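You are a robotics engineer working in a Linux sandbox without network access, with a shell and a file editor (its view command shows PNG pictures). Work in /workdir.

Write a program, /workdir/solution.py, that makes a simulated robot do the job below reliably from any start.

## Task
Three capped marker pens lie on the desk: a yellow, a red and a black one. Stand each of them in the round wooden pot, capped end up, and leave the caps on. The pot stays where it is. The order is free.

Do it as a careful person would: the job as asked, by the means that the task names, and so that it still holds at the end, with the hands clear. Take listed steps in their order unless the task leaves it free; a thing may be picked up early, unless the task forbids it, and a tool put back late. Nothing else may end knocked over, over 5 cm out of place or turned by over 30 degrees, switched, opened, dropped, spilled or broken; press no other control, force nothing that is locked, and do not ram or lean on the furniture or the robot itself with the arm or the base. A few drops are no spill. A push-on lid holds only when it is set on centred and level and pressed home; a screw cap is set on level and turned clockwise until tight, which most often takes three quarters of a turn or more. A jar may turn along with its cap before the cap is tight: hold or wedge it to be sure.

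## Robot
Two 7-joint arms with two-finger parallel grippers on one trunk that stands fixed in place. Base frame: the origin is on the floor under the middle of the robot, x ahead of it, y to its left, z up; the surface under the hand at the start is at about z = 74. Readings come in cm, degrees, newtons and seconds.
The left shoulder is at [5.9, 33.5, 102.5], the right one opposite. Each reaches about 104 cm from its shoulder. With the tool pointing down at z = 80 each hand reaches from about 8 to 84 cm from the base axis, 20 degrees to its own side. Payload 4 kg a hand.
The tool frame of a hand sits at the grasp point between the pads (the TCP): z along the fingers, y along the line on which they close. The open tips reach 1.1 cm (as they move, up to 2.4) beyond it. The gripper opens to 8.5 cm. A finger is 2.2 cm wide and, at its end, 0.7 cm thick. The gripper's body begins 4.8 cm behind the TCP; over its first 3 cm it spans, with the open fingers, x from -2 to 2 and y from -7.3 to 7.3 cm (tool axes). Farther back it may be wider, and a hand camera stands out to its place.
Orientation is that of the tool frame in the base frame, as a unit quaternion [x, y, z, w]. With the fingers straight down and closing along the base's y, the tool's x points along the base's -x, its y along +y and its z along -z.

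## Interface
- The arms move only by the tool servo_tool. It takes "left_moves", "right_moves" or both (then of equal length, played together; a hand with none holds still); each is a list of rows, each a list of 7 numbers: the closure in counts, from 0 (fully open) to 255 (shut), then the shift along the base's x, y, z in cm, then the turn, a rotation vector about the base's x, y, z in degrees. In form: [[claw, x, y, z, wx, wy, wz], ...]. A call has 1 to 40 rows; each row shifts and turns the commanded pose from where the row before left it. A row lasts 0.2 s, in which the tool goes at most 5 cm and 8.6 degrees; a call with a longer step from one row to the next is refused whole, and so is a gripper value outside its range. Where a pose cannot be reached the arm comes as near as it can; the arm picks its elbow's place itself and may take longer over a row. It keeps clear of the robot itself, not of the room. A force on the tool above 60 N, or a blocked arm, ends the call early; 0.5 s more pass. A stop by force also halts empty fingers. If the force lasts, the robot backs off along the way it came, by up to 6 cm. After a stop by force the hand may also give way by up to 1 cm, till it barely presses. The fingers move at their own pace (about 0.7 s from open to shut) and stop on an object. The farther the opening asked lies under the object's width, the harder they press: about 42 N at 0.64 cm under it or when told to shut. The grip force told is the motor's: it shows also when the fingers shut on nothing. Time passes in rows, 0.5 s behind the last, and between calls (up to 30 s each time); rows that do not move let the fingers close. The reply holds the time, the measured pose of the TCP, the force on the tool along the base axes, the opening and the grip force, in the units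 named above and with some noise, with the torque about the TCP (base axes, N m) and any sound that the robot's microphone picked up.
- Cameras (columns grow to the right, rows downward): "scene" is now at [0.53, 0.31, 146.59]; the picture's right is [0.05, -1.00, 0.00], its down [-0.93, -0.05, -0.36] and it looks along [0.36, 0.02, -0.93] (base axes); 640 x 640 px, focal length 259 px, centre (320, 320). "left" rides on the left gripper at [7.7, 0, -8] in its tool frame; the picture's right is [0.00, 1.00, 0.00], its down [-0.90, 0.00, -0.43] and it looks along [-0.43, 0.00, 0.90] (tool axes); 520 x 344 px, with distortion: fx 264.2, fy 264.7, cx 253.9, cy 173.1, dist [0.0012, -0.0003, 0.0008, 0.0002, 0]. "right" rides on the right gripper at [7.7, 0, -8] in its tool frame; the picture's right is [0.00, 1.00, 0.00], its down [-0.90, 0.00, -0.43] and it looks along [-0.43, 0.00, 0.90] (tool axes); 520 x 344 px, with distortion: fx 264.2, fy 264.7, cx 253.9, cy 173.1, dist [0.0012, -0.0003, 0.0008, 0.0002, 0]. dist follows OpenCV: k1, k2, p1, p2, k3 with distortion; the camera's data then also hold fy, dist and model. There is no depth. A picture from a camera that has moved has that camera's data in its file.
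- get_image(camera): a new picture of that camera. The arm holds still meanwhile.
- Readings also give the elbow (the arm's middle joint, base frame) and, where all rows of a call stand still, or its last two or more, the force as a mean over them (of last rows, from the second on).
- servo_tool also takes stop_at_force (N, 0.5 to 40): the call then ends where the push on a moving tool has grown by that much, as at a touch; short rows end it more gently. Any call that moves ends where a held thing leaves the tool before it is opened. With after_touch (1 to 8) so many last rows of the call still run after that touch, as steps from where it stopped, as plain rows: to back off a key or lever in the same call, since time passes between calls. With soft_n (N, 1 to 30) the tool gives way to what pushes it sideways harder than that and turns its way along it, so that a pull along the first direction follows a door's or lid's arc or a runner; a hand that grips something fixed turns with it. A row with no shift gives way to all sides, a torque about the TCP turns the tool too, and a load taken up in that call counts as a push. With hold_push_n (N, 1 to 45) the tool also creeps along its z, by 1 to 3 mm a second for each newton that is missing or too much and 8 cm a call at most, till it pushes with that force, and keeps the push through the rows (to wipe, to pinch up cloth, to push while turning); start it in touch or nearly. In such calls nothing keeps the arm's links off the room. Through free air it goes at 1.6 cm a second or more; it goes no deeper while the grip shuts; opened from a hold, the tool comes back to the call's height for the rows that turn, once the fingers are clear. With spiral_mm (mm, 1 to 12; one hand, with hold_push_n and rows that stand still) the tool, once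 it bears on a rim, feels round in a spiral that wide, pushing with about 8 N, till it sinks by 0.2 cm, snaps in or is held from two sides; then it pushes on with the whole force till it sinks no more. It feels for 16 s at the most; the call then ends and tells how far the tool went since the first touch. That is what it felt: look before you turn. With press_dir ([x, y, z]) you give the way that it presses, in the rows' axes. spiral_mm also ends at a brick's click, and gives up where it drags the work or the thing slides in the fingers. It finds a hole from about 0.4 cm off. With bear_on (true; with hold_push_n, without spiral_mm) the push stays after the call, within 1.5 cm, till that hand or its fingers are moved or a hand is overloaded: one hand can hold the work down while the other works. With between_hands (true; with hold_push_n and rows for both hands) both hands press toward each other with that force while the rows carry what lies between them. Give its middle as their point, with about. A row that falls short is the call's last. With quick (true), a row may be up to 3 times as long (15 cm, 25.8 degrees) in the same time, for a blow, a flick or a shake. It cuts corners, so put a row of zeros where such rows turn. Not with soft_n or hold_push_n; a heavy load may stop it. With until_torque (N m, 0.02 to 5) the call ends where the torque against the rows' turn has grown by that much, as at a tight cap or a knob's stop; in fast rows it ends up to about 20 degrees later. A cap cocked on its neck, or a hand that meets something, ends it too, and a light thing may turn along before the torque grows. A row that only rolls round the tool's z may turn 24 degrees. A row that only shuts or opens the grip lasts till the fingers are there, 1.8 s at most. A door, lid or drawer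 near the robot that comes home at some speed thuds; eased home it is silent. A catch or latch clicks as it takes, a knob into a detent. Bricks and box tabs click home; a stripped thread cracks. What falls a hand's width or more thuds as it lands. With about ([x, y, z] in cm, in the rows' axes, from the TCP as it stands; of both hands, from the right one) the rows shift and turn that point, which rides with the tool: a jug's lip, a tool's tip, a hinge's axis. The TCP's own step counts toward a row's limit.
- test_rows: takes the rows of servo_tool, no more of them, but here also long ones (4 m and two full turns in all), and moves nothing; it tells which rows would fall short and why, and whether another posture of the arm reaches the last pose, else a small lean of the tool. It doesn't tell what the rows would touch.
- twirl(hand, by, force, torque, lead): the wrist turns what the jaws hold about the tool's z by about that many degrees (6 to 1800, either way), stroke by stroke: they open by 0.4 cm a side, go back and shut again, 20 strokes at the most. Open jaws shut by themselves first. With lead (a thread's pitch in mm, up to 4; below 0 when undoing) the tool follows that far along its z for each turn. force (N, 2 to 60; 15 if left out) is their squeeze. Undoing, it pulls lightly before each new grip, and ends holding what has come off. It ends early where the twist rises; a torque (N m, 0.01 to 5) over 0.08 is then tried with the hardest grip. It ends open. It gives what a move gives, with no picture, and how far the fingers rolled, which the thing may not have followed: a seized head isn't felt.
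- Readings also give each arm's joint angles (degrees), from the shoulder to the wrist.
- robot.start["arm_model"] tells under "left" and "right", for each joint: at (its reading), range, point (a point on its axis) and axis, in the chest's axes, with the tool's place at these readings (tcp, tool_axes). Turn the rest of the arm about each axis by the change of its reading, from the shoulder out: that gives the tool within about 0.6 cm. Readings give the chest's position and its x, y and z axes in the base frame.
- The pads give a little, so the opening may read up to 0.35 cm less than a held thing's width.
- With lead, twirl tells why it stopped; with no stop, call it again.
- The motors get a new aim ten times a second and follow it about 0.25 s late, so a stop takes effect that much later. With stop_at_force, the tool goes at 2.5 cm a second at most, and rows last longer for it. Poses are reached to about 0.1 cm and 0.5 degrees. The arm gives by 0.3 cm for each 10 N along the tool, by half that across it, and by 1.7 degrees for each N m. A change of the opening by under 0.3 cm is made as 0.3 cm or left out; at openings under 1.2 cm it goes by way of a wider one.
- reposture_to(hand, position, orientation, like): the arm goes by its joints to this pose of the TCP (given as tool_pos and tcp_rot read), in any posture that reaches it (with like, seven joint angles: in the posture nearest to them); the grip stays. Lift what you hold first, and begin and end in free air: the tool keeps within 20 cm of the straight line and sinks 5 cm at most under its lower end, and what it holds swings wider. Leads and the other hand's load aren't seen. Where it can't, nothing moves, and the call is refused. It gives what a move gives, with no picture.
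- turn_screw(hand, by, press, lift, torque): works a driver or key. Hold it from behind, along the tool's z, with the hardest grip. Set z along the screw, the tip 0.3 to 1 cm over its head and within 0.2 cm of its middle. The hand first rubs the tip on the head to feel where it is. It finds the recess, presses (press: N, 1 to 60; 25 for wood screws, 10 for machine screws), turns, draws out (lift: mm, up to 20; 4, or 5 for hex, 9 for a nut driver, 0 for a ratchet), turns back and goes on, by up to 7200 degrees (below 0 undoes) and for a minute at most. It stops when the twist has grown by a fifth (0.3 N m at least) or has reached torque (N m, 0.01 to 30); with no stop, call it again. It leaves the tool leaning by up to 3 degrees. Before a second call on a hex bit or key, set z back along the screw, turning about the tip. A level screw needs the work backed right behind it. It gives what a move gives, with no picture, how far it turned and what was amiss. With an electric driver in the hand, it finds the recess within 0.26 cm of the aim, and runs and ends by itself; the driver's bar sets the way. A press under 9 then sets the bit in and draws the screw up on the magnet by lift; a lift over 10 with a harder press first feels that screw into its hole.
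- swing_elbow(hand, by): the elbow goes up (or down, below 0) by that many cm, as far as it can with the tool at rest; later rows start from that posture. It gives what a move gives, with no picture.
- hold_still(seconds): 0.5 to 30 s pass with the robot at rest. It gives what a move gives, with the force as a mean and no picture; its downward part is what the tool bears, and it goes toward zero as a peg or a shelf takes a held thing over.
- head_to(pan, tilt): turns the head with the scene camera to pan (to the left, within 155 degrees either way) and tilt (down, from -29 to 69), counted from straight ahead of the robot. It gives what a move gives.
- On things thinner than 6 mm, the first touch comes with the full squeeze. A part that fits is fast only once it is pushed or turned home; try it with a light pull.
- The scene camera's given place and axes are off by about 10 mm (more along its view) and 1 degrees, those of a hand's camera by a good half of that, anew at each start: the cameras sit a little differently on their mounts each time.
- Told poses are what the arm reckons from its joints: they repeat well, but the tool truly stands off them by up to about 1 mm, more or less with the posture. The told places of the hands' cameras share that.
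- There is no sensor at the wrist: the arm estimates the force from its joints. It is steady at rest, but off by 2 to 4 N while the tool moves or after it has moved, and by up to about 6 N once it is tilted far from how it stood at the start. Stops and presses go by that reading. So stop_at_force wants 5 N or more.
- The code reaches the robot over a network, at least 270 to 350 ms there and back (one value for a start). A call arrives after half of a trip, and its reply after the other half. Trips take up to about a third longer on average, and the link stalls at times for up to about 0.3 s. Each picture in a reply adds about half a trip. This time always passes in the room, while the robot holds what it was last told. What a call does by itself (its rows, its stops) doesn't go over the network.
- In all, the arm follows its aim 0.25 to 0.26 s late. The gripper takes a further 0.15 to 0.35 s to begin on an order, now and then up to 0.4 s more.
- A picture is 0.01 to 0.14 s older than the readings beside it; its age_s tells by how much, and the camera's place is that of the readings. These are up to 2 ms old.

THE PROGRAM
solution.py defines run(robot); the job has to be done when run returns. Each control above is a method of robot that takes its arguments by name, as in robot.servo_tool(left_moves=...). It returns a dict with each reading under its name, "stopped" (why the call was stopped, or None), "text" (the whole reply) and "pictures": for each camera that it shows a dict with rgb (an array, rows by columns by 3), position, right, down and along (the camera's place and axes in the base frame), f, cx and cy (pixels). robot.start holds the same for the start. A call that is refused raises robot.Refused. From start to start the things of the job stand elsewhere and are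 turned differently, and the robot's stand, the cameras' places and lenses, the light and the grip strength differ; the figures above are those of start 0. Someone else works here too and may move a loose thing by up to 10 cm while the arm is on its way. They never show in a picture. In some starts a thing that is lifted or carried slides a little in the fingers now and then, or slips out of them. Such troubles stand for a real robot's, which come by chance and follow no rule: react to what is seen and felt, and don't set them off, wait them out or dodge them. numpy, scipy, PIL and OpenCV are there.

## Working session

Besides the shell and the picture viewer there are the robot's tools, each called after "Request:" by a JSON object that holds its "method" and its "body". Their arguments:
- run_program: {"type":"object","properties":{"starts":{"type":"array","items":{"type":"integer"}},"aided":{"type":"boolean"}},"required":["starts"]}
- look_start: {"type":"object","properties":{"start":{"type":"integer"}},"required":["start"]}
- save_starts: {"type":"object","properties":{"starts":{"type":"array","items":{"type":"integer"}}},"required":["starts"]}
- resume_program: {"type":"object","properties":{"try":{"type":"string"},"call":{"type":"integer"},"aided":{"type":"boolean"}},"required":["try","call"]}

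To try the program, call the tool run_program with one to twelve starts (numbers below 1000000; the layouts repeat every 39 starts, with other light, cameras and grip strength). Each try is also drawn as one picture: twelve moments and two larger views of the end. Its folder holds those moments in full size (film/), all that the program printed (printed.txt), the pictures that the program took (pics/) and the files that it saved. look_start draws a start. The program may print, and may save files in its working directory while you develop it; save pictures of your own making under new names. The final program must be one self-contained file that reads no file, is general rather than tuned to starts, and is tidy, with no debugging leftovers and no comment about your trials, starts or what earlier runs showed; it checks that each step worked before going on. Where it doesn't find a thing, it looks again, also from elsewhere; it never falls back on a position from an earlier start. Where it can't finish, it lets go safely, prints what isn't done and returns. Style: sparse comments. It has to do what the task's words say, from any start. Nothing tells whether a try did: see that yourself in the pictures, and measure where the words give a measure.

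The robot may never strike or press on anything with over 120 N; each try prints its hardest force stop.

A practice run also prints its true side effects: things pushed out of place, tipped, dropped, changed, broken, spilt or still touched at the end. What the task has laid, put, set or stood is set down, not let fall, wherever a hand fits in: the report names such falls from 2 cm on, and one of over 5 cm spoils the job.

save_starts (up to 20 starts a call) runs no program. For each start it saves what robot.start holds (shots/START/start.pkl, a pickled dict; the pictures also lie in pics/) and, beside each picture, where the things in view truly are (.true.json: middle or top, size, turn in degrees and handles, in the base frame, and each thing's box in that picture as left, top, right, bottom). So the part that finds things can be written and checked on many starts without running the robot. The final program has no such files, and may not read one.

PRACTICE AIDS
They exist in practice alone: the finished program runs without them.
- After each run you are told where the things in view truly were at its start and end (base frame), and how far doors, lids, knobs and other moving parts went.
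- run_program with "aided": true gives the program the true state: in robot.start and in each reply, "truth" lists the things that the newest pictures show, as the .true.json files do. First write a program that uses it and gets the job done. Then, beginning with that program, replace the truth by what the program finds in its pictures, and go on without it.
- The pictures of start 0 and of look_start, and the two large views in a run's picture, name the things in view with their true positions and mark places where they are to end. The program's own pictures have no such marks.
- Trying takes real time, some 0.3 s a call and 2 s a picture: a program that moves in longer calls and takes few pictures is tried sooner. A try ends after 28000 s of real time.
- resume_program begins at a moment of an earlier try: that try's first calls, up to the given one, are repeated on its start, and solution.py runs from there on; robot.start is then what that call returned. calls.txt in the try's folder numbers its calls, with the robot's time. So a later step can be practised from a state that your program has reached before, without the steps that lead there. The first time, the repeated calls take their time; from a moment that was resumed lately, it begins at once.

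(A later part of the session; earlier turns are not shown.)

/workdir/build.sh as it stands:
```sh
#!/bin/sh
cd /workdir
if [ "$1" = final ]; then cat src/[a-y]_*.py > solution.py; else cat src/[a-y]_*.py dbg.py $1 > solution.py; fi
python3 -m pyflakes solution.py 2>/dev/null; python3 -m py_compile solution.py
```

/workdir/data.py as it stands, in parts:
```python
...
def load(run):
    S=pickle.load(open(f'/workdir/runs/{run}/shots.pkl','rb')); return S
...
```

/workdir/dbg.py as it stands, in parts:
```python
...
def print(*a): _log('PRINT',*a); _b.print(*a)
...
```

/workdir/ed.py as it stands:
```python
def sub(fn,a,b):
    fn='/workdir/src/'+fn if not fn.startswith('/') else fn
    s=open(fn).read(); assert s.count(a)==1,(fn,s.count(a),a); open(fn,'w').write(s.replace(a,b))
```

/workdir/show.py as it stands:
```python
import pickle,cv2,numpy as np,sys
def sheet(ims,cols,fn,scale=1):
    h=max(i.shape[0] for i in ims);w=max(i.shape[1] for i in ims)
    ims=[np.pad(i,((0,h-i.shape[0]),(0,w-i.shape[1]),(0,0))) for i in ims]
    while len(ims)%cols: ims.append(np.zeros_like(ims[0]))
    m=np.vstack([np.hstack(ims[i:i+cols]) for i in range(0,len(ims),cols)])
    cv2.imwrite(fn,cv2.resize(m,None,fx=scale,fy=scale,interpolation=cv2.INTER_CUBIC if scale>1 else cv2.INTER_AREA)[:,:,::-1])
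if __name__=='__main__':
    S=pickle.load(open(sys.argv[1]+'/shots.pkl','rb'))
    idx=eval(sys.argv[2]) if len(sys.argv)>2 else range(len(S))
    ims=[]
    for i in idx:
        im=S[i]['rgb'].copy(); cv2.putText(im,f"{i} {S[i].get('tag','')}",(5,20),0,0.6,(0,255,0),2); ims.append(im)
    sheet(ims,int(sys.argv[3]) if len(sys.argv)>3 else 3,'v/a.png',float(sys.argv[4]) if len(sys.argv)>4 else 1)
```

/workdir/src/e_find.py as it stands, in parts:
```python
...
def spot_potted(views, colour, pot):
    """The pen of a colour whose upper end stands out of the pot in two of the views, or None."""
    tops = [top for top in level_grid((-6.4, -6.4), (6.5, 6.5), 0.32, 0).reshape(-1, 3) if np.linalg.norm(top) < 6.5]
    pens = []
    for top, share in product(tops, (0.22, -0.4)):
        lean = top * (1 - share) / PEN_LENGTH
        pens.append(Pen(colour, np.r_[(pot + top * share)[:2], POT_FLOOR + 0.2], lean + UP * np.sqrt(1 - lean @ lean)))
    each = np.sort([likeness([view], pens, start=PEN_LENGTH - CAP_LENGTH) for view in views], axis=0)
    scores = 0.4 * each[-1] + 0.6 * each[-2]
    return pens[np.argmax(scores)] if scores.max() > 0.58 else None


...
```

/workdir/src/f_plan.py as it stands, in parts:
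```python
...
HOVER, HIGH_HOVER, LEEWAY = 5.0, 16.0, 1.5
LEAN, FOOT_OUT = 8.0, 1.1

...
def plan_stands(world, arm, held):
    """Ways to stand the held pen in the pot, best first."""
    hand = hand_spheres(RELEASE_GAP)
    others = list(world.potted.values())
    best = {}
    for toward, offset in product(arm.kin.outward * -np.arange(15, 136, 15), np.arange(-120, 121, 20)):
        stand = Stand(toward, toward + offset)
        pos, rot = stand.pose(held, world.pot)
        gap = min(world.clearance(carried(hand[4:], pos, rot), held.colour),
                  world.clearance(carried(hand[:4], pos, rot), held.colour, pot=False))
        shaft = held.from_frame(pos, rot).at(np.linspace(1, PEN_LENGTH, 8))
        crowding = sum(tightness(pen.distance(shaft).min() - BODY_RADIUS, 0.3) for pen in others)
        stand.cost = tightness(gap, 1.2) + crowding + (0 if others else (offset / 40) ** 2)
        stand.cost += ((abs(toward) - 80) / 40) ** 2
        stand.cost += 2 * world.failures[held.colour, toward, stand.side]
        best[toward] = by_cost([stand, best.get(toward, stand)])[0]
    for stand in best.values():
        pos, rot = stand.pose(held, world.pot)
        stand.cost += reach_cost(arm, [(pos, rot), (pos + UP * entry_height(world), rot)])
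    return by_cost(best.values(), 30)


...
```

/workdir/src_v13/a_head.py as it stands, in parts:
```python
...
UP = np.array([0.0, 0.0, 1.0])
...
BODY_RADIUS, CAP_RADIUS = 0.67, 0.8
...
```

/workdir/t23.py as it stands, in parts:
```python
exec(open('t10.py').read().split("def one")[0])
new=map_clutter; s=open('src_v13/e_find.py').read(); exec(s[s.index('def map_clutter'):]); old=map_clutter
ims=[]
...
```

```bash
cd /workdir && cat src/h_eyes.py src/i_job.py
```

```text
# x, y toward the arm's own side, height over the desk, lean, bearing toward the arm's own side
SURVEY = [(34, 30, 28, 0, 40), (36, 14, 26, 0, 165), (38, 8, 26, 0, 100), (41, 18, 30, -20, 10),
          (33, 6, 30, 0, 0), (41, -4, 28, -20, -10), (33, -16, 28, 0, -10), (36, -6, 28, 0, -65)]
HAND_CAMERA = np.array([7.7, 0.0, -8.0])


class Eyes:
    """Takes pictures from where they are needed, and calibrates each camera before its first use."""

    def __init__(self, link, world, arms):
        self.link, self.world, self.arms = link, world, arms
        self.mounts = {}
        self.backdrops = {}

    def view(self, camera):
        view = View(self.link.call("get_image", camera=camera)["pictures"][camera], camera)
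        view.body = np.vstack([arm.body() for arm in self.arms])
        view.place(self.mounts.get(camera, np.zeros(6)))
        view.hide(margin=0.0 if camera in self.mounts else 0.8)
        return view

    def learn_desk(self, views):
        self.backdrops = {"scene": Backdrop(views[-1:], self.world), "hand": Backdrop(views, self.world)}

    def compared(self, view):
        if self.backdrops:
            self.backdrops["scene" if view.camera == "scene" else "hand"].apply(view)
        return view

    def overview(self):
        for arm in self.arms:
            arm.park()
        if np.abs(np.subtract(self.link.state["head pan, tilt"], HEAD)).max() > 1:
            self.link.call("head_to", pan=HEAD[0], tilt=HEAD[1])
        return self.view("scene")

    def survey(self, arm):
        """Views of the whole desk by a hand's camera, and last one by the head's."""
        arm.other.park()
        arm.fingers(OPEN_GAP)
        views, out = [], arm.kin.outward
        for x, y, height, lean, toward in SURVEY:
            with suppress(NoWay):
                arm.travel(np.array([x, out * y, DESK + height]), attitude(lean, out * toward))
                views.append(self.view(arm.side))
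        scene = self.overview()
        for camera, own, known, slack in ((arm.side, views, [], 0.6), ("scene", [scene], views, 1.0)):
            if camera not in self.mounts:
                self.mounts[camera] = calibrate(own, known, slack)
                for view in own:
                    view.hide(margin=0.0)
        return views + [scene]

    def ready(self, arm):
        if arm.side not in self.mounts:
            self.survey(arm)
        arm.other.park()

    def look_at(self, target, distance, slope=90.0, bearings=range(-120, 121, 30)):
        """A hand camera's view of a point, from straight above it or down a slope."""
        for arm in self.arms:
            options, joints = [], arm.reading("joint angles")
            for toward, extra in product(bearings, (0, 5, 10)):
                rot = attitude(90 - slope - 12, toward)
                sight = heading(toward) * np.cos(np.radians(slope)) - UP * np.sin(np.radians(slope))
                pos = target - sight * (distance + extra) - rot @ HAND_CAMERA
                if self.world.clearance(carried(arm.shape(), pos, rot)) > 2.5 and reach_cost(arm, [(pos, rot)]) < 20:
                    options.append((arm.kin.postures(pos, rot, joints)[0][0] + extra / 2, pos, rot))
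            if options:
                self.ready(arm)
                arm.travel_to_any([pose for _, *pose in sorted(options, key=lambda option: option[0])])
                return self.view(arm.side)
        raise NoWay("no hand can look there")


class Job:
    """Looks, makes one step with one pen, and looks again, until the pens stand in the pot."""

    def __init__(self, robot):
        self.link, self.world = Link(robot), World()
        self.arms = [Arm(self.link, self.world, "right", 0.0), Arm(self.link, self.world, "left", 8.0)]
        self.arms[0].other, self.arms[1].other = self.arms[::-1]
        self.eyes = Eyes(self.link, self.world, self.arms)
        self.scene = None
        self.survey = []
        self.surveys = 0
        self.pot_looked_into = False
        self.taken = None

    def map_desk(self):
        self.surveys += 1
        views = self.eyes.survey(self.arms[1 if self.surveys == 2 else 0])
        pot = spot_pot(views[-1:])
        self.world.pot = spot_pot(views) if pot is None else pot
        if self.world.pot is None:
            raise Lost("the pot is not in sight")
        self.world.add_map(*map_clutter(views, self.world.pot))
        self.survey, self.scene, self.pot_looked_into = views, views[-1], False

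    def follow_pot(self):
        """Take a new overview; if the pot is no longer where it was, find it again."""
        world, before, self.scene = self.world, self.scene, self.eyes.overview()
        if not pot_unmoved(before, self.scene, world.pot):
            pot = spot_pot([self.scene])
            if pot is None:
                raise Lost("the pot is not in sight")
            if np.linalg.norm(pot - world.pot) > 0.7:
                world.potted = {pen.colour: pen.from_frame(pot - world.pot, np.eye(3)) for pen in world.potted.values()}
                world.pot, self.pot_looked_into = pot, False

    def look_into_pot(self):
        """See where exactly the pot is and which pens stand in it; if one is missing, look from more sides."""
        world = self.world
        views = [self.eyes.look_at(world.pot, 34)]
        pot = fit_pot(views, world.pot)
        if pot is None:
            raise Lost("the pot is not where it was seen")
        world.pot = pot
        wanted, found = sorted(world.over_pot), {}
        for bearings in ((-30, 0, 30), (60, 90), (-60, -90)):
            if len(found) < len(wanted):
                with suppress(NoWay):
                    views.append(self.eyes.look_at(pot + UP * 12, 24, 55, bearings))
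                    found = {colour: pen for colour in wanted if (pen := spot_potted(views, colour, pot))}
        world.potted, self.pot_looked_into = found, True

    def look_for(self, guess, reach=16):
        """The pen as a close view shows it near a guess, from straight above it; None if it is not there."""
        pen = measure_pen(self.eyes.compared(self.eyes.look_at(guess.middle, 24)), guess, self.world, reach)
        if pen and pen.away(guess) > 4:
            return self.look_for(pen, reach=4)
        return pen

    def find_lying(self, colour):
        known, scene = self.world.lying.pop(colour, None), [self.eyes.compared(self.scene)]
        if known and known.cap_seen:
            pen, score = settle(scene, known, self.world.pot)
            if score > 0.35 and pen.apart(known) < 0.9:
                return known
        sources = [scene, [self.eyes.compared(view) for view in self.survey]] if self.survey else [scene]
        guesses = [pen for views in sources for score, pen in spot_pens(views, colour, self.world)[:2] if score > 0.2]
        if known:
            guesses = [guess.pointing_like(known) for guess in guesses[:1] + [known] + guesses[1:]]
        for i, guess in enumerate(guesses):
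            if all(guess.away(earlier) > 4 for earlier in guesses[:i]):
                with suppress(NoWay):
                    if pen := self.look_for(guess):
                        return pen
        return None

    def search_desk(self):
        world = self.world
        for colour in COLOURS:
            if colour not in world.potted and (pen := self.find_lying(colour)):
                world.lying[colour] = pen
                world.over_pot.discard(colour)
        if self.survey and not self.eyes.backdrops and len(world.lying) == len(COLOURS):
            self.eyes.learn_desk(self.survey)

    def take_stock(self):
        """Find out where the pot and each pen are now."""
        world = self.world
        if self.scene:
            self.follow_pot()
        else:
            self.map_desk()
        self.search_desk()
        if not self.pot_looked_into:
            expected = set(world.potted)
            self.look_into_pot()
            if gone := expected - set(world.potted):
                raise Trouble(f"the {min(gone)} pen is not seen in the pot")
        if len(world.lying) + len(world.potted) < len(COLOURS) and not self.survey:
            raise Lost("a pen is not in sight")

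    def advance(self):
        """Stand the pen that is easiest to take, or else shift one to where it can be taken."""
        world = self.world
        standing = {colour: stand_costs(world, self.arms, colour) for colour in world.lying}
        plans = [(grip.cost + (0 if pen.cap_seen else 2), grip, pen, None) for pen in world.lying.values()
                 for grip in plan_cap_grips(world, pen, standing[pen.colour])[:1]]
        if min((plan[0] for plan in plans), default=np.inf) > 8:
            for pen in world.lying.values():
                cost, grip, place = plan_shift(world, pen, self.arms, standing[pen.colour])
                plans.append((cost + 3, grip, pen, place))
        cost, grip, pen, place = min(plans, key=lambda plan: plan[0], default=(np.inf, None, None, None))
        if not np.isfinite(cost):
            raise Lost("no pen is in sight and in reach")
        world.failures[grip.key(pen)] += 1
        self.survey, self.surveys = [], 0
        seen = self.pick(grip, pen, leeway=2.5 if place else 1.2)
        if place:
            self.lay(grip, place)
        elif self.misses_cap(grip.arm, pen.cap_seen or seen.cap_seen):
            self.lay(grip, seen)
            world.doubt(seen.reversed())
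        else:
            self.stand(grip.arm)
        world.failures[grip.key(pen)] -= 1

    def check_pot(self):
        """A new view by the head's camera, or None if it shows that the pot has been moved."""
        view = self.eyes.view("scene")
        return view if pot_unmoved(self.scene, view, self.world.pot) else None

    def pick(self, grip, pen, leeway):
        world, arm = self.world, grip.arm
        self.eyes.ready(arm)
        arm.fingers(grip.gap)
        pos, rot = grip.pose(pen, world)
        arm.travel(pos + UP * HIGH_HOVER, rot)
        if not self.check_pot():
            raise Trouble("the pot has been moved")
        arm.travel(pos + UP * HOVER, rot)
        seen = measure_pen(self.eyes.compared(self.eyes.view(arm.side)), pen, world, reach=12)
        world.doubt(seen or pen)
        if seen is None or seen.apart(pen) > leeway:
            raise Trouble(f"the {pen.colour} pen is not where it was")
        pos, rot = grip.pose(seen, world)
        arm.glide(pos + UP * 3, rot)
        if arm.lower(pos + UP, rot, 0.5, 10) or (arm.lower(pos, rot, 0.25, 8) and arm.pose[0][2] > pos[2] + 0.55):
            raise Trouble(f"the fingers met something at the {pen.colour} pen")
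        arm.fingers(0.0)
        if not arm.holding:
            raise Trouble(f"the fingers missed the {pen.colour} pen")
        del world.lying[pen.colour]
        arm.held, self.taken = seen.in_frame(*arm.pose), (grip, seen)
        arm.glide(arm.pose[0] + UP * 1.5)
        return seen

    def misses_cap(self, arm, cap_seen):
        """Whether the fingers are too close together to be on the cap; a cap that was seen is doubted only once."""
        colour = arm.held.colour
        if arm.reading("finger_gap") >= CAP_GAP or self.world.failures[colour] >= (1 if cap_seen else 4):
            return False
        print(f"the {colour} pen feels thinner than its cap; laying it down again")
        self.world.failures[colour] += 1
        return True

    def lay(self, grip, place):
        arm = grip.arm
        pos, rot = grip.pose(place, self.world)
        if not arm.reaches(arm.line(pos + UP * 1.5, rot)):
            arm.glide(arm.pose[0] + UP * 2)
            arm.travel(pos + UP * 3, rot)
        arm.glide(pos + UP * 1.5, rot)
        arm.lower(pos, rot, 0.25, 6, expected=pos[2] + 0.4)
        self.world.doubt(arm.release(APPROACH_GAP))
        arm.glide(pos + UP * HOVER)

    def stand(self, arm):
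        gripped = arm.held
        for _ in range(3):
            stand = self.bring_over_pot(arm, gripped)
            if stand is None:
                arm.rise(POT_TOP + 21)
                self.follow_pot()
            elif self.put_in(arm, stand):
                return
        raise Trouble(f"the {arm.held.colour} pen does not go into the pot")

    def bring_over_pot(self, arm, gripped):
        """Turn the pen upright and hold it over the pot; None if the pot turns out to have been moved."""
        world = self.world
        stand = self.turn_upright(arm)
        scene = self.check_pot()
        if not scene:
            return None
        held = spot_held(self.eyes.view(arm.side), scene, gripped, *arm.pose, world.pot)
        if held is not arm.held:
            arm.held = held
            stand = min(plan_stands(world, arm, held), default=stand,
                        key=lambda other: other.cost + ((other.toward - stand.toward) / 40) ** 2)
        pos, rot = stand.pose(arm.held, world.pot)
        arm.travel(pos + UP * entry_height(world), rot)
        return stand if self.check_pot() else None

    def turn_upright(self, arm):
        for stand in plan_stands(self.world, arm, arm.held):
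            if way := plan_turn(self.world, arm, stand):
                start, ends = way
                arm.glide(start)
                arm.travel_to_any(ends)
                return stand
        raise Trouble(f"the {arm.side} hand has no room to stand the pen")

    def put_in(self, arm, stand):
        """Lower the pen until it rests on the pot's floor and let go; if it meets anything else, draw it out."""
        pos, rot = stand.pose(arm.held, self.world.pot)
        above = pos + UP * entry_height(self.world)
        self.pot_looked_into = False
        arm.glide(above, rot)
        blocked = arm.lower(pos + UP * 2.2, rot, 0.5, 7)
        if blocked or not arm.lower(pos - UP * 0.7, rot, 0.15, 5, expected=pos[2] + 0.4):
            self.world.failures[arm.held.colour, stand.toward, stand.side] += 1
            arm.glide(above, rot)
            return False
        self.world.put(arm.release(RELEASE_GAP))
        arm.glide(arm.pose[0] - rot[:, 2] * 4 + UP * 2, step=1.0)
        arm.glide(arm.pose[0] + UP * 5)
        return True

    def put_back(self, arm):
        """Lay the held pen on a clear part of the desk; with no way there, set it down under the hand."""
        grip, pen = self.taken
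        places = [place for _, place in clear_places(self.world, pen, arm)[:200]
                  if np.isfinite(grip_cost(self.world, grip, place, 1.0))]
        for place in places[:3] + [pen]:
            pos, rot = grip.pose(place, self.world)
            with suppress(NoWay):
                arm.travel(pos + UP * 3, rot)
                self.lay(grip, place)
                return
        pos, rot = arm.pose
        arm.lower(np.r_[pos[:2], DESK], rot, 0.5, 6)
        self.world.lose(arm.release(NARROW_GAP))

    def recover(self):
        """Leave both hands empty and above the things on the desk."""
        self.pot_looked_into = False
        for arm in self.arms:
            if arm.held is not None:
                arm.glide(arm.pose[0] + UP * 2)
                self.put_back(arm)
            arm.fingers(max(arm.gap_asked, NARROW_GAP))
            arm.rise(POT_TOP + 10)

    def finish(self):
        """Work until all pens are seen standing in the pot, or the tries are used up."""
        troubled = False
        for _ in range(40):
            try:
                if troubled:
                    self.recover()
                self.take_stock()
                if len(self.world.potted) == len(COLOURS):
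                    break
                self.advance()
                troubled = False
            except Trouble as trouble:
                print(f"{trouble}; looking again")
                troubled = True
                if isinstance(trouble, Lost):
                    self.scene = None
                    if self.surveys > 2:
                        break


def run(robot):
    job = Job(robot)
    job.finish()
    try:
        job.recover()
        for arm in job.arms:
            arm.park()
    except Trouble as trouble:
        print(f"the hands could not be parked: {trouble}")
    missing = [colour for colour in COLOURS if colour not in job.world.potted]
    for colour in missing:
        print(f"not done: the {colour} pen is not seen standing in the pot")
    if not missing:
        print("all three pens stand in the pot")
```

```bash
cd /workdir && ls shots | head -30 && python3 - <<'E'
import json,glob
f=sorted(glob.glob('shots/*/pics/*scene*.true.json'))[0]
print(f); print(json.dumps(json.load(open(f)),indent=0)[:3000])
E
ls runs | tail -15; cat dbg.py; cat lg.sh; cat ed.py; cat ends.py
```

```text
0
1
10
11
12
13
14
15
16
17
18
19
2
20
21
22
23
24
25
26
27
28
29
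3
30
31
32
33
34
35
shots/0/pics/000_scene.true.json
{
"time_s": 0.0,
"things": [
{
"name": "marker pen",
"centre": [
35.0,
15.9,
74.7
],
"size": [
1.4,
1.3,
12.2
],
"yaw": 0.0,
"tilt": 89,
"foot_top_z": [
74.0,
75.5
],
"box": [
258,
298,
291,
303
]
},
{
"name": "pen pot",
"top": [
36.0,
-1.1,
75.2
],
"size": [
7.6,
7.6
],
"yaw": 80.0
},
{
"name": "marker pen",
"centre": [
35.8,
-15.5,
74.7
],
"size": [
1.4,
1.3,
12.2
],
"yaw": -1.0,
"tilt": 90,
"foot_top_z": [
73.8,
75.7
],
"box": [
359,
299,
393,
305
]
},
{
"name": "marker pen",
"centre": [
25.9,
-20.6,
74.7
],
"size": [
1.4,
1.3,
12.2
],
"yaw": 0.0,
"tilt": 89,
"foot_top_z": [
74.0,
75.5
],
"box": [
377,
330,
412,
336
]
},
{
"name": "tablet power button",
"centre": [
59.2,
23.7,
94.1
],
"handles": [
[
59.3,
23.7,
94.2
]
],
"moves": "slides",
"axis": [
-0.41,
-0.01,
-0.91
],
"now": -0.0,
"shut_open": [
0.0,
0.1
]
},
{
"name": "tablet computer",
"centre": [
55.7,
12.7,
84.1
],
"size": [
31.0,
11.1,
20.1
],
"yaw": -89.0,
"tilt": 0,
"foot_top_z": [
74.0,
94.1
],
"box": [
232,
190,
344,
261
]
},
{
"name": "computer mouse",
"centre": [
42.4,
-34.1,
76.5
],
"size": [
7.4,
12.0,
4.4
],
"yaw": -150.0,
"tilt": 0,
"foot_top_z": [
74.3,
78.7
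],
"box": [
419,
272,
456,
300
]
},
{
"name": "far screen",
"centre": [
71.2,
31.7,
113.6
],
"size": [
52.2,
16.0,
36.3
],
"yaw": -74.0,
"tilt": 0,
"foot_top_z": [
95.5,
131.8
],
"box": [
27,
0,
314,
181
]
},
{
"name": "near screen",
"centre": [
71.7,
-23.5,
113.6
],
"size": [
58.7,
16.0,
36.3
],
"yaw": -103.0,
"tilt": 0,
"foot_top_z": [
95.5,
131.8
],
"box": [
316,
0,
617,
178
]
},
{
"name": "toy elephant",
"centre": [
70.4,
-18.4,
84.7
],
"size": [
9.6,
6.2,
7.4
],
"yaw": -70.0,
"tilt": 0,
"foot_top_z": [
81.0,
88.4
],
"box": [
377,
198,
402,
205
]
},
{
"name": "marker cap",
"centre": [
35.7,
-21.4,
74.8
],
"size": [
1.6,
1.6,
4.0
],
"yaw": -1.0,
"tilt": 90,
"foot_top_z": [
73.7,
75.9
],
"box": [
392,
300,
406,
306
]
},
{
"name": "mouse mat",
"centre": [
38.4,
-32.6,
74.1
],
"size": [
23.0,
17.0,
0.3
],
"yaw": -4.0,
"tilt": 0,
"foot_top_z": [
74.0,
74.3
],
"box": [
406,
264,
465,
335
]
},
{
"name": "audio interface monitor knob",
"centre": [
66.1,
-21.0,
78.2
],
"handles": [
[
65.8,
-21.0,
78.2
]
],
"moves": "turns",
"axis": [
1.0,
0.0,
0.0
],
"pivot": [
67.0,
-21.0,
78.2
],
"now": 135.0,
"shut_open": [
0.0,
270.0
],
"box": [
390,
212,
398,
221
]
},
{
"name": "audio interface phantom switch",
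"centre": [
65.6,
-13.5,
78.0
],
"handles": [
[
65.2,
-13.5,
77.8
]
],
"moves": "turns",
"axis": [
0.0,
1.0,
0.0
],
"pivot": [
66.8,
-13.5,
78.5
],
"now": -0.0,
"shut_open": [
0.0,
50.0
]
},
{
"name": "interface lead",
"centre": [
60.8,
-10.3,
74.5
],
"corners": [
[
60.3,
1.6,
74.5
],
[
58.6,
-21.5,
74.3
],
[
62.4,
-25.3,
74.4
],
[
70.3,
-2.7,
76.1
]
],
"top_z": 77.0,
"box": [
341,
209,
405,
246
]
},
{
"name": "audio interface gain knob",
"centre": [
66.1,
-9.0,
78.2
],
"handles": [
[
65.8,
-9.0,
78.2
]
],
"moves": "turns",
"axis": [
1.0,
0.0,
0.0
],
"pivot": [
67.0,
-9.0,
78.2
],
"now": 0.0,
"shut_open": [
0.0,
270.0
],
"box": [
019_start300
019_start301
019_start302
019_start303
019_start304
019_start305
019_start306
019_start307
019_start308
019_start309
019_start310
019_start311
020_start306
020_start307
020_start308


import pickle as _pickle, builtins as _b, time as _time
np.set_printoptions(precision=2,suppress=True,linewidth=220)
_LOG=open('log.txt','w',buffering=1); _SHOTS=[]; _J=[]
def _log(*a): _b.print('%6.1f'%(_J[0].link.state['time_s'] if _J else 0),*a,file=_LOG)
def print(*a): _log('PRINT',*a); _b.print(*a)
def _fmt(x):
    if isinstance(x,Pen): return f'Pen({x.colour} mid={x.middle} b={bearing(x.axis):.0f} up={np.degrees(np.arcsin(x.axis[2])):.0f} cap={x.cap_seen})'
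    if isinstance(x,Grip): return f'Grip({x.arm.side} {x.hold} {x.slant} {x.flip} c={x.cost:.1f})'
    if isinstance(x,Stand): return f'Stand({x.toward:.0f} {x.side:.0f} c={x.cost:.1f})'
    if isinstance(x,View): return f'V{getattr(x,"n","")}'
    if isinstance(x,Arm): return x.side
    if isinstance(x,(list,tuple)): return '['+', '.join(map(_fmt,x[:4]))+']'
    if isinstance(x,(float,np.floating)): return '%.2f'%x
    if isinstance(x,(Job,World,Eyes,dict)): return ''
    if isinstance(x,np.ndarray) and x.size>7: return '..'
    return str(x)
def _trace(owner,name,args=True,result=True):
    f=owner[name] if isinstance(owner,dict) else getattr(owner,name)
    def g(*a,**k):
        if not result: _log(name,*map(_fmt,a))
        t=_time.process_time(); r=f(*a,**k); t=_time.process_time()-t
        if result: _log('  ',name,*(map(_fmt,a) if args else []),'->',_fmt(r),'cpu %.1f'%t if t>2 else '')
        return r
    owner.__setitem__(name,g) if isinstance(owner,dict) else setattr(owner,name,g)
for _n in('spot_pot','fit_pot','measure_pen','spot_potted','cap_step'): _trace(globals(),_n)
for _n in('calibrate','plan_shift','pot_unmoved'): _trace(globals(),_n,args=False)
_held=spot_held
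def spot_held(close,far,held,*a):
    r=_held(close,far,held,*a); P=[held.from_frame(*a[:2])]
    _log('   held',close.n,far.n,'like %.2f %.2f'%(likeness([close],P)[0],likeness([far],P,a[2])[0]),'same' if r is held else f'CHANGED {r.tail-held.tail}'); _SHOTS[close.n]['held']=(held.colour,held.tail,held.axis); return r
for _n in('pick','lay','put_in','put_back','recover','map_desk'): _trace(Job,_n,result=False)
_trace(Arm,'lower',args=False)
_call=Link.call
def _c(self,name,**k):
    try: r=_call(self,name,**k)
    except Refusal as e: _log('   REFUSED',name,str(e)[:90]); raise
    if name=='test_rows' and 'fall short' in r['text']: _log('   short',r['text'][:160].replace('\n',' '))
    heard=[l for l in r.get('text','').split('\n') if 'sound' in l or 'heard' in l]
    if r.get('stopped') or heard: _log('   !',name,str(r.get('stopped'))[:75],heard,[a.pose[0] for a in _J[0].arms if a.pose[0][2]<105],[a.reading('contact_force') for a in _J[0].arms if a.pose[0][2]<105])
    for a in _J[0].arms:
        if a.held is not None and name in('servo_tool','reposture_to'):
            q=a.held.from_frame(*a.pose); _log('      carry gap %.2f f %.0f'%(a.reading('finger_gap'),a.reading('grip_force')),'tail',q.tail,'cap',q.at(14),'rows',len(k.get(a.side+'_moves',[])))
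    if name=='get_image':
        p=dict(r['pictures'][k['camera']]); p['cam']=k['camera']; p['tag']=''; p['mount']=_J[0].eyes.mounts.get(k['camera'])
        p['state']={k:v for k,v in self.state.items() if k not in('pictures','text','arm_model')}; _SHOTS.append(p)
    return r
Link.call=_c
_view=Eyes.view
def _v(self,camera):
    v=_view(self,camera); v.n=len(_SHOTS)-1; return v
Eyes.view=_v
_init=Job.__init__
def _i(self,robot): _init(self,robot); _J.append(self)
Job.__init__=_i
_run=run
def run(robot):
    try: _run(robot)
    finally:
        _log('END',_fmt(list(_J[0].world.potted.values())),_J[0].world.pot)
        _pickle.dump(_SHOTS,open('shots.pkl','wb'))
#!/bin/sh
grep -v -e 'carry gap' -e pot_unmoved -e 'lower ->' -e cap_step -e spot_potted -e fit_pot -e 'force on the tool changed' -e recover runs/$1/log.txt | sed 's/ up=-\?0//g; s/ 74.75//g; s/Pen(//g; s/  */ /g' | cut -c1-170
def sub(fn,a,b):
    fn='/workdir/src/'+fn if not fn.startswith('/') else fn
    s=open(fn).read(); assert s.count(a)==1,(fn,s.count(a),a); open(fn,'w').write(s.replace(a,b))
import glob,sys,cv2,numpy as np
from show import sheet
ims=[]
for r in sorted(glob.glob(f'runs/{sys.argv[1]}*')):
    f=sorted(x for x in glob.glob(r+'/pics/*.png') if 'scene' not in x)[-1]
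    im=cv2.imread(f)[:,:,::-1][20:270,110:400].copy(); cv2.putText(im,r[-3:],(4,18),0,0.6,(0,255,0),2); ims.append(im)
sheet(ims,4,'v/a.png',1.25)
```

```bash
cd /workdir && cp -r src src_v14 && python3 - <<'E'
from ed import sub
sub('i_job.py','pos - UP * 0.7, rot, 0.15','pos - UP * 1.3, rot, 0.15')
sub('f_plan.py','LEAN, FOOT_OUT = 8.0, 1.1','LEAN, FOOT_OUT = 8.0, 1.4')
sub('e_find.py','(0.22, -0.4)','(0.3, -0.4)')
sub('f_plan.py','- BODY_RADIUS, 0.3) for pen in others','- BODY_RADIUS, 0.7) for pen in others')
E
./lg.sh 020_start307 | tail -40; grep -c . runs/020_start307/log.txt; cat t23.py
```

```text
 0.0 map_desk 
 49.6 calibrate -> [-0.23 -0.25 -0.11 0.31 0.06 -0.45] 
 49.6 calibrate -> [ 0.63 0.05 -0.45 1.1 1.16 -0.1 ] 
 49.6 spot_pot [V8] -> [47.3 5.15 74. ] 
 59.8 measure_pen V9 black mid=[ 30.75 -21. ] b=88 cap=True) 16 -> black mid=[ 30.81 -21.51 ] b=-90 cap=True) 
 65.2 measure_pen V10 red mid=[ 40.5 -16.25 ] b=88 cap=True) 16 -> red mid=[ 40.64 -16.48 ] b=-91 cap=True) 
 72.5 measure_pen V11 yellow mid=[39.75 15. ] b=92 cap=True) 16 -> yellow mid=[39.8 14.95] b=-90 cap=True) 
 80.0 pick Grip(right 11.8 55 False c=0.7) red mid=[ 40.64 -16.48 ] b=-91 cap=True)
 92.2 measure_pen V14 red mid=[ 40.64 -16.48 ] b=-91 cap=True) -> red mid=[ 40.68 -16.1 ] b=-91 cap=True) 
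 110.4 held 16 15 like 0.85 0.62 same
 117.8 put_in right Stand(75 95 c=0.3)
 159.9 pick Grip(right 11.8 48 False c=1.7) black mid=[ 30.81 -21.51 ] b=-90 cap=True)
 171.9 measure_pen V22 black mid=[ 30.81 -21.51 ] b=-90 cap=True) -> black mid=[ 30.86 -21.28 ] b=-90 cap=True) 
 192.2 held 24 23 like 0.68 0.39 same
 197.4 put_in right Stand(90 210 c=0.1)
 240.0 plan_shift -> [3.27, Grip(right 7 90 False c=0.0), yellow mid=[37.8 28.95] b=-90 cap=True)] 
 240.0 pick Grip(right 7 90 False c=0.0) yellow mid=[39.8 14.95] b=-90 cap=True)
 248.9 measure_pen V30 yellow mid=[39.8 14.95] b=-90 cap=True) -> yellow mid=[39.78 14.98] b=-90 cap=True) 
 256.8 lay Grip(right 7 90 False c=0.0) yellow mid=[37.8 28.95] b=-90 cap=True)
 283.1 measure_pen V32 yellow mid=[37.75 29. ] b=-88 cap=True) 16 -> yellow mid=[37.8 29.11] b=-89 cap=True) 
 283.1 pick Grip(right 11.8 55 False c=1.6) yellow mid=[37.8 29.11] b=-89 cap=True)
 290.7 measure_pen V34 yellow mid=[37.8 29.11] b=-89 cap=True) -> yellow mid=[37.8 29.27] b=-89 cap=True) 
 311.0 held 36 35 like 0.39 0.26 same
 319.3 put_in right Stand(75 -45 c=1.3)
 371.0 PRINT all three pens stand in the pot
 371.0 END [black mid=[45.46 3.49 82.16] b=-146 up=75 cap=True), red mid=[47.21 7.98 82.13] b=101 up=74 cap=True), yellow mid=[48.97 2.32 82.14] b=-67 up=74 cap=True)] [4
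106
exec(open('t10.py').read().split("def one")[0])
new=map_clutter; s=open('src_v13/e_find.py').read(); exec(s[s.index('def map_clutter'):]); old=map_clutter
ims=[]
for run in sys.argv[1:]:
    V=views10(run)[:9]; pot=spot_pot(V[8:9]); off=truth_of(int(run.split('start')[1]))[2]
    for name,f in(('old',old),('new',new)):
        w=World(); w.pot=pot; w.add_map(*f(V,pot)); A=arms_for(w)
        for c in COLOURS:
            p=settle(V[:9],spot_pens(V[8:9],c,w)[0][1],w.pot)[0]; w.lying[c]=p.pointing_like(lying(c,pot,-90))
        tip=np.array([[40.,40.6,78.6],[40,41.8,81.6]])+off*[1,1,0]
        txt=''
        for c in COLOURS:
            st=stand_costs(w,A,c); g=plan_cap_grips(w,w.lying[c],st); txt+=f' {c} cap {g[0].cost if g else 99:.1f}'
            if not g or g[0].cost>8: r=plan_shift(w,w.lying[c],A,st); txt+=f' shift {r[0]:.1f} {r[2].middle[:2].round() if r[2] else ""}'
        print(run,name,'field at cup',w.lookup(w.field,tip).round(1),'stand %.1f'%min(st.values()),txt,flush=True)
        im=np.uint8(np.clip(w.height/12,0,1)*255)[::-1,::-1]; ims.append(np.dstack([im]*3)[10:115])
sheet(ims,4,'v/a.png',1.4)
```

```bash
cd /workdir && ./build.sh final && awk 'length>120' solution.py | wc -l && wc -l solution.py && cp solution.py cand_v2.py
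```

```text
0
1476 solution.py
```

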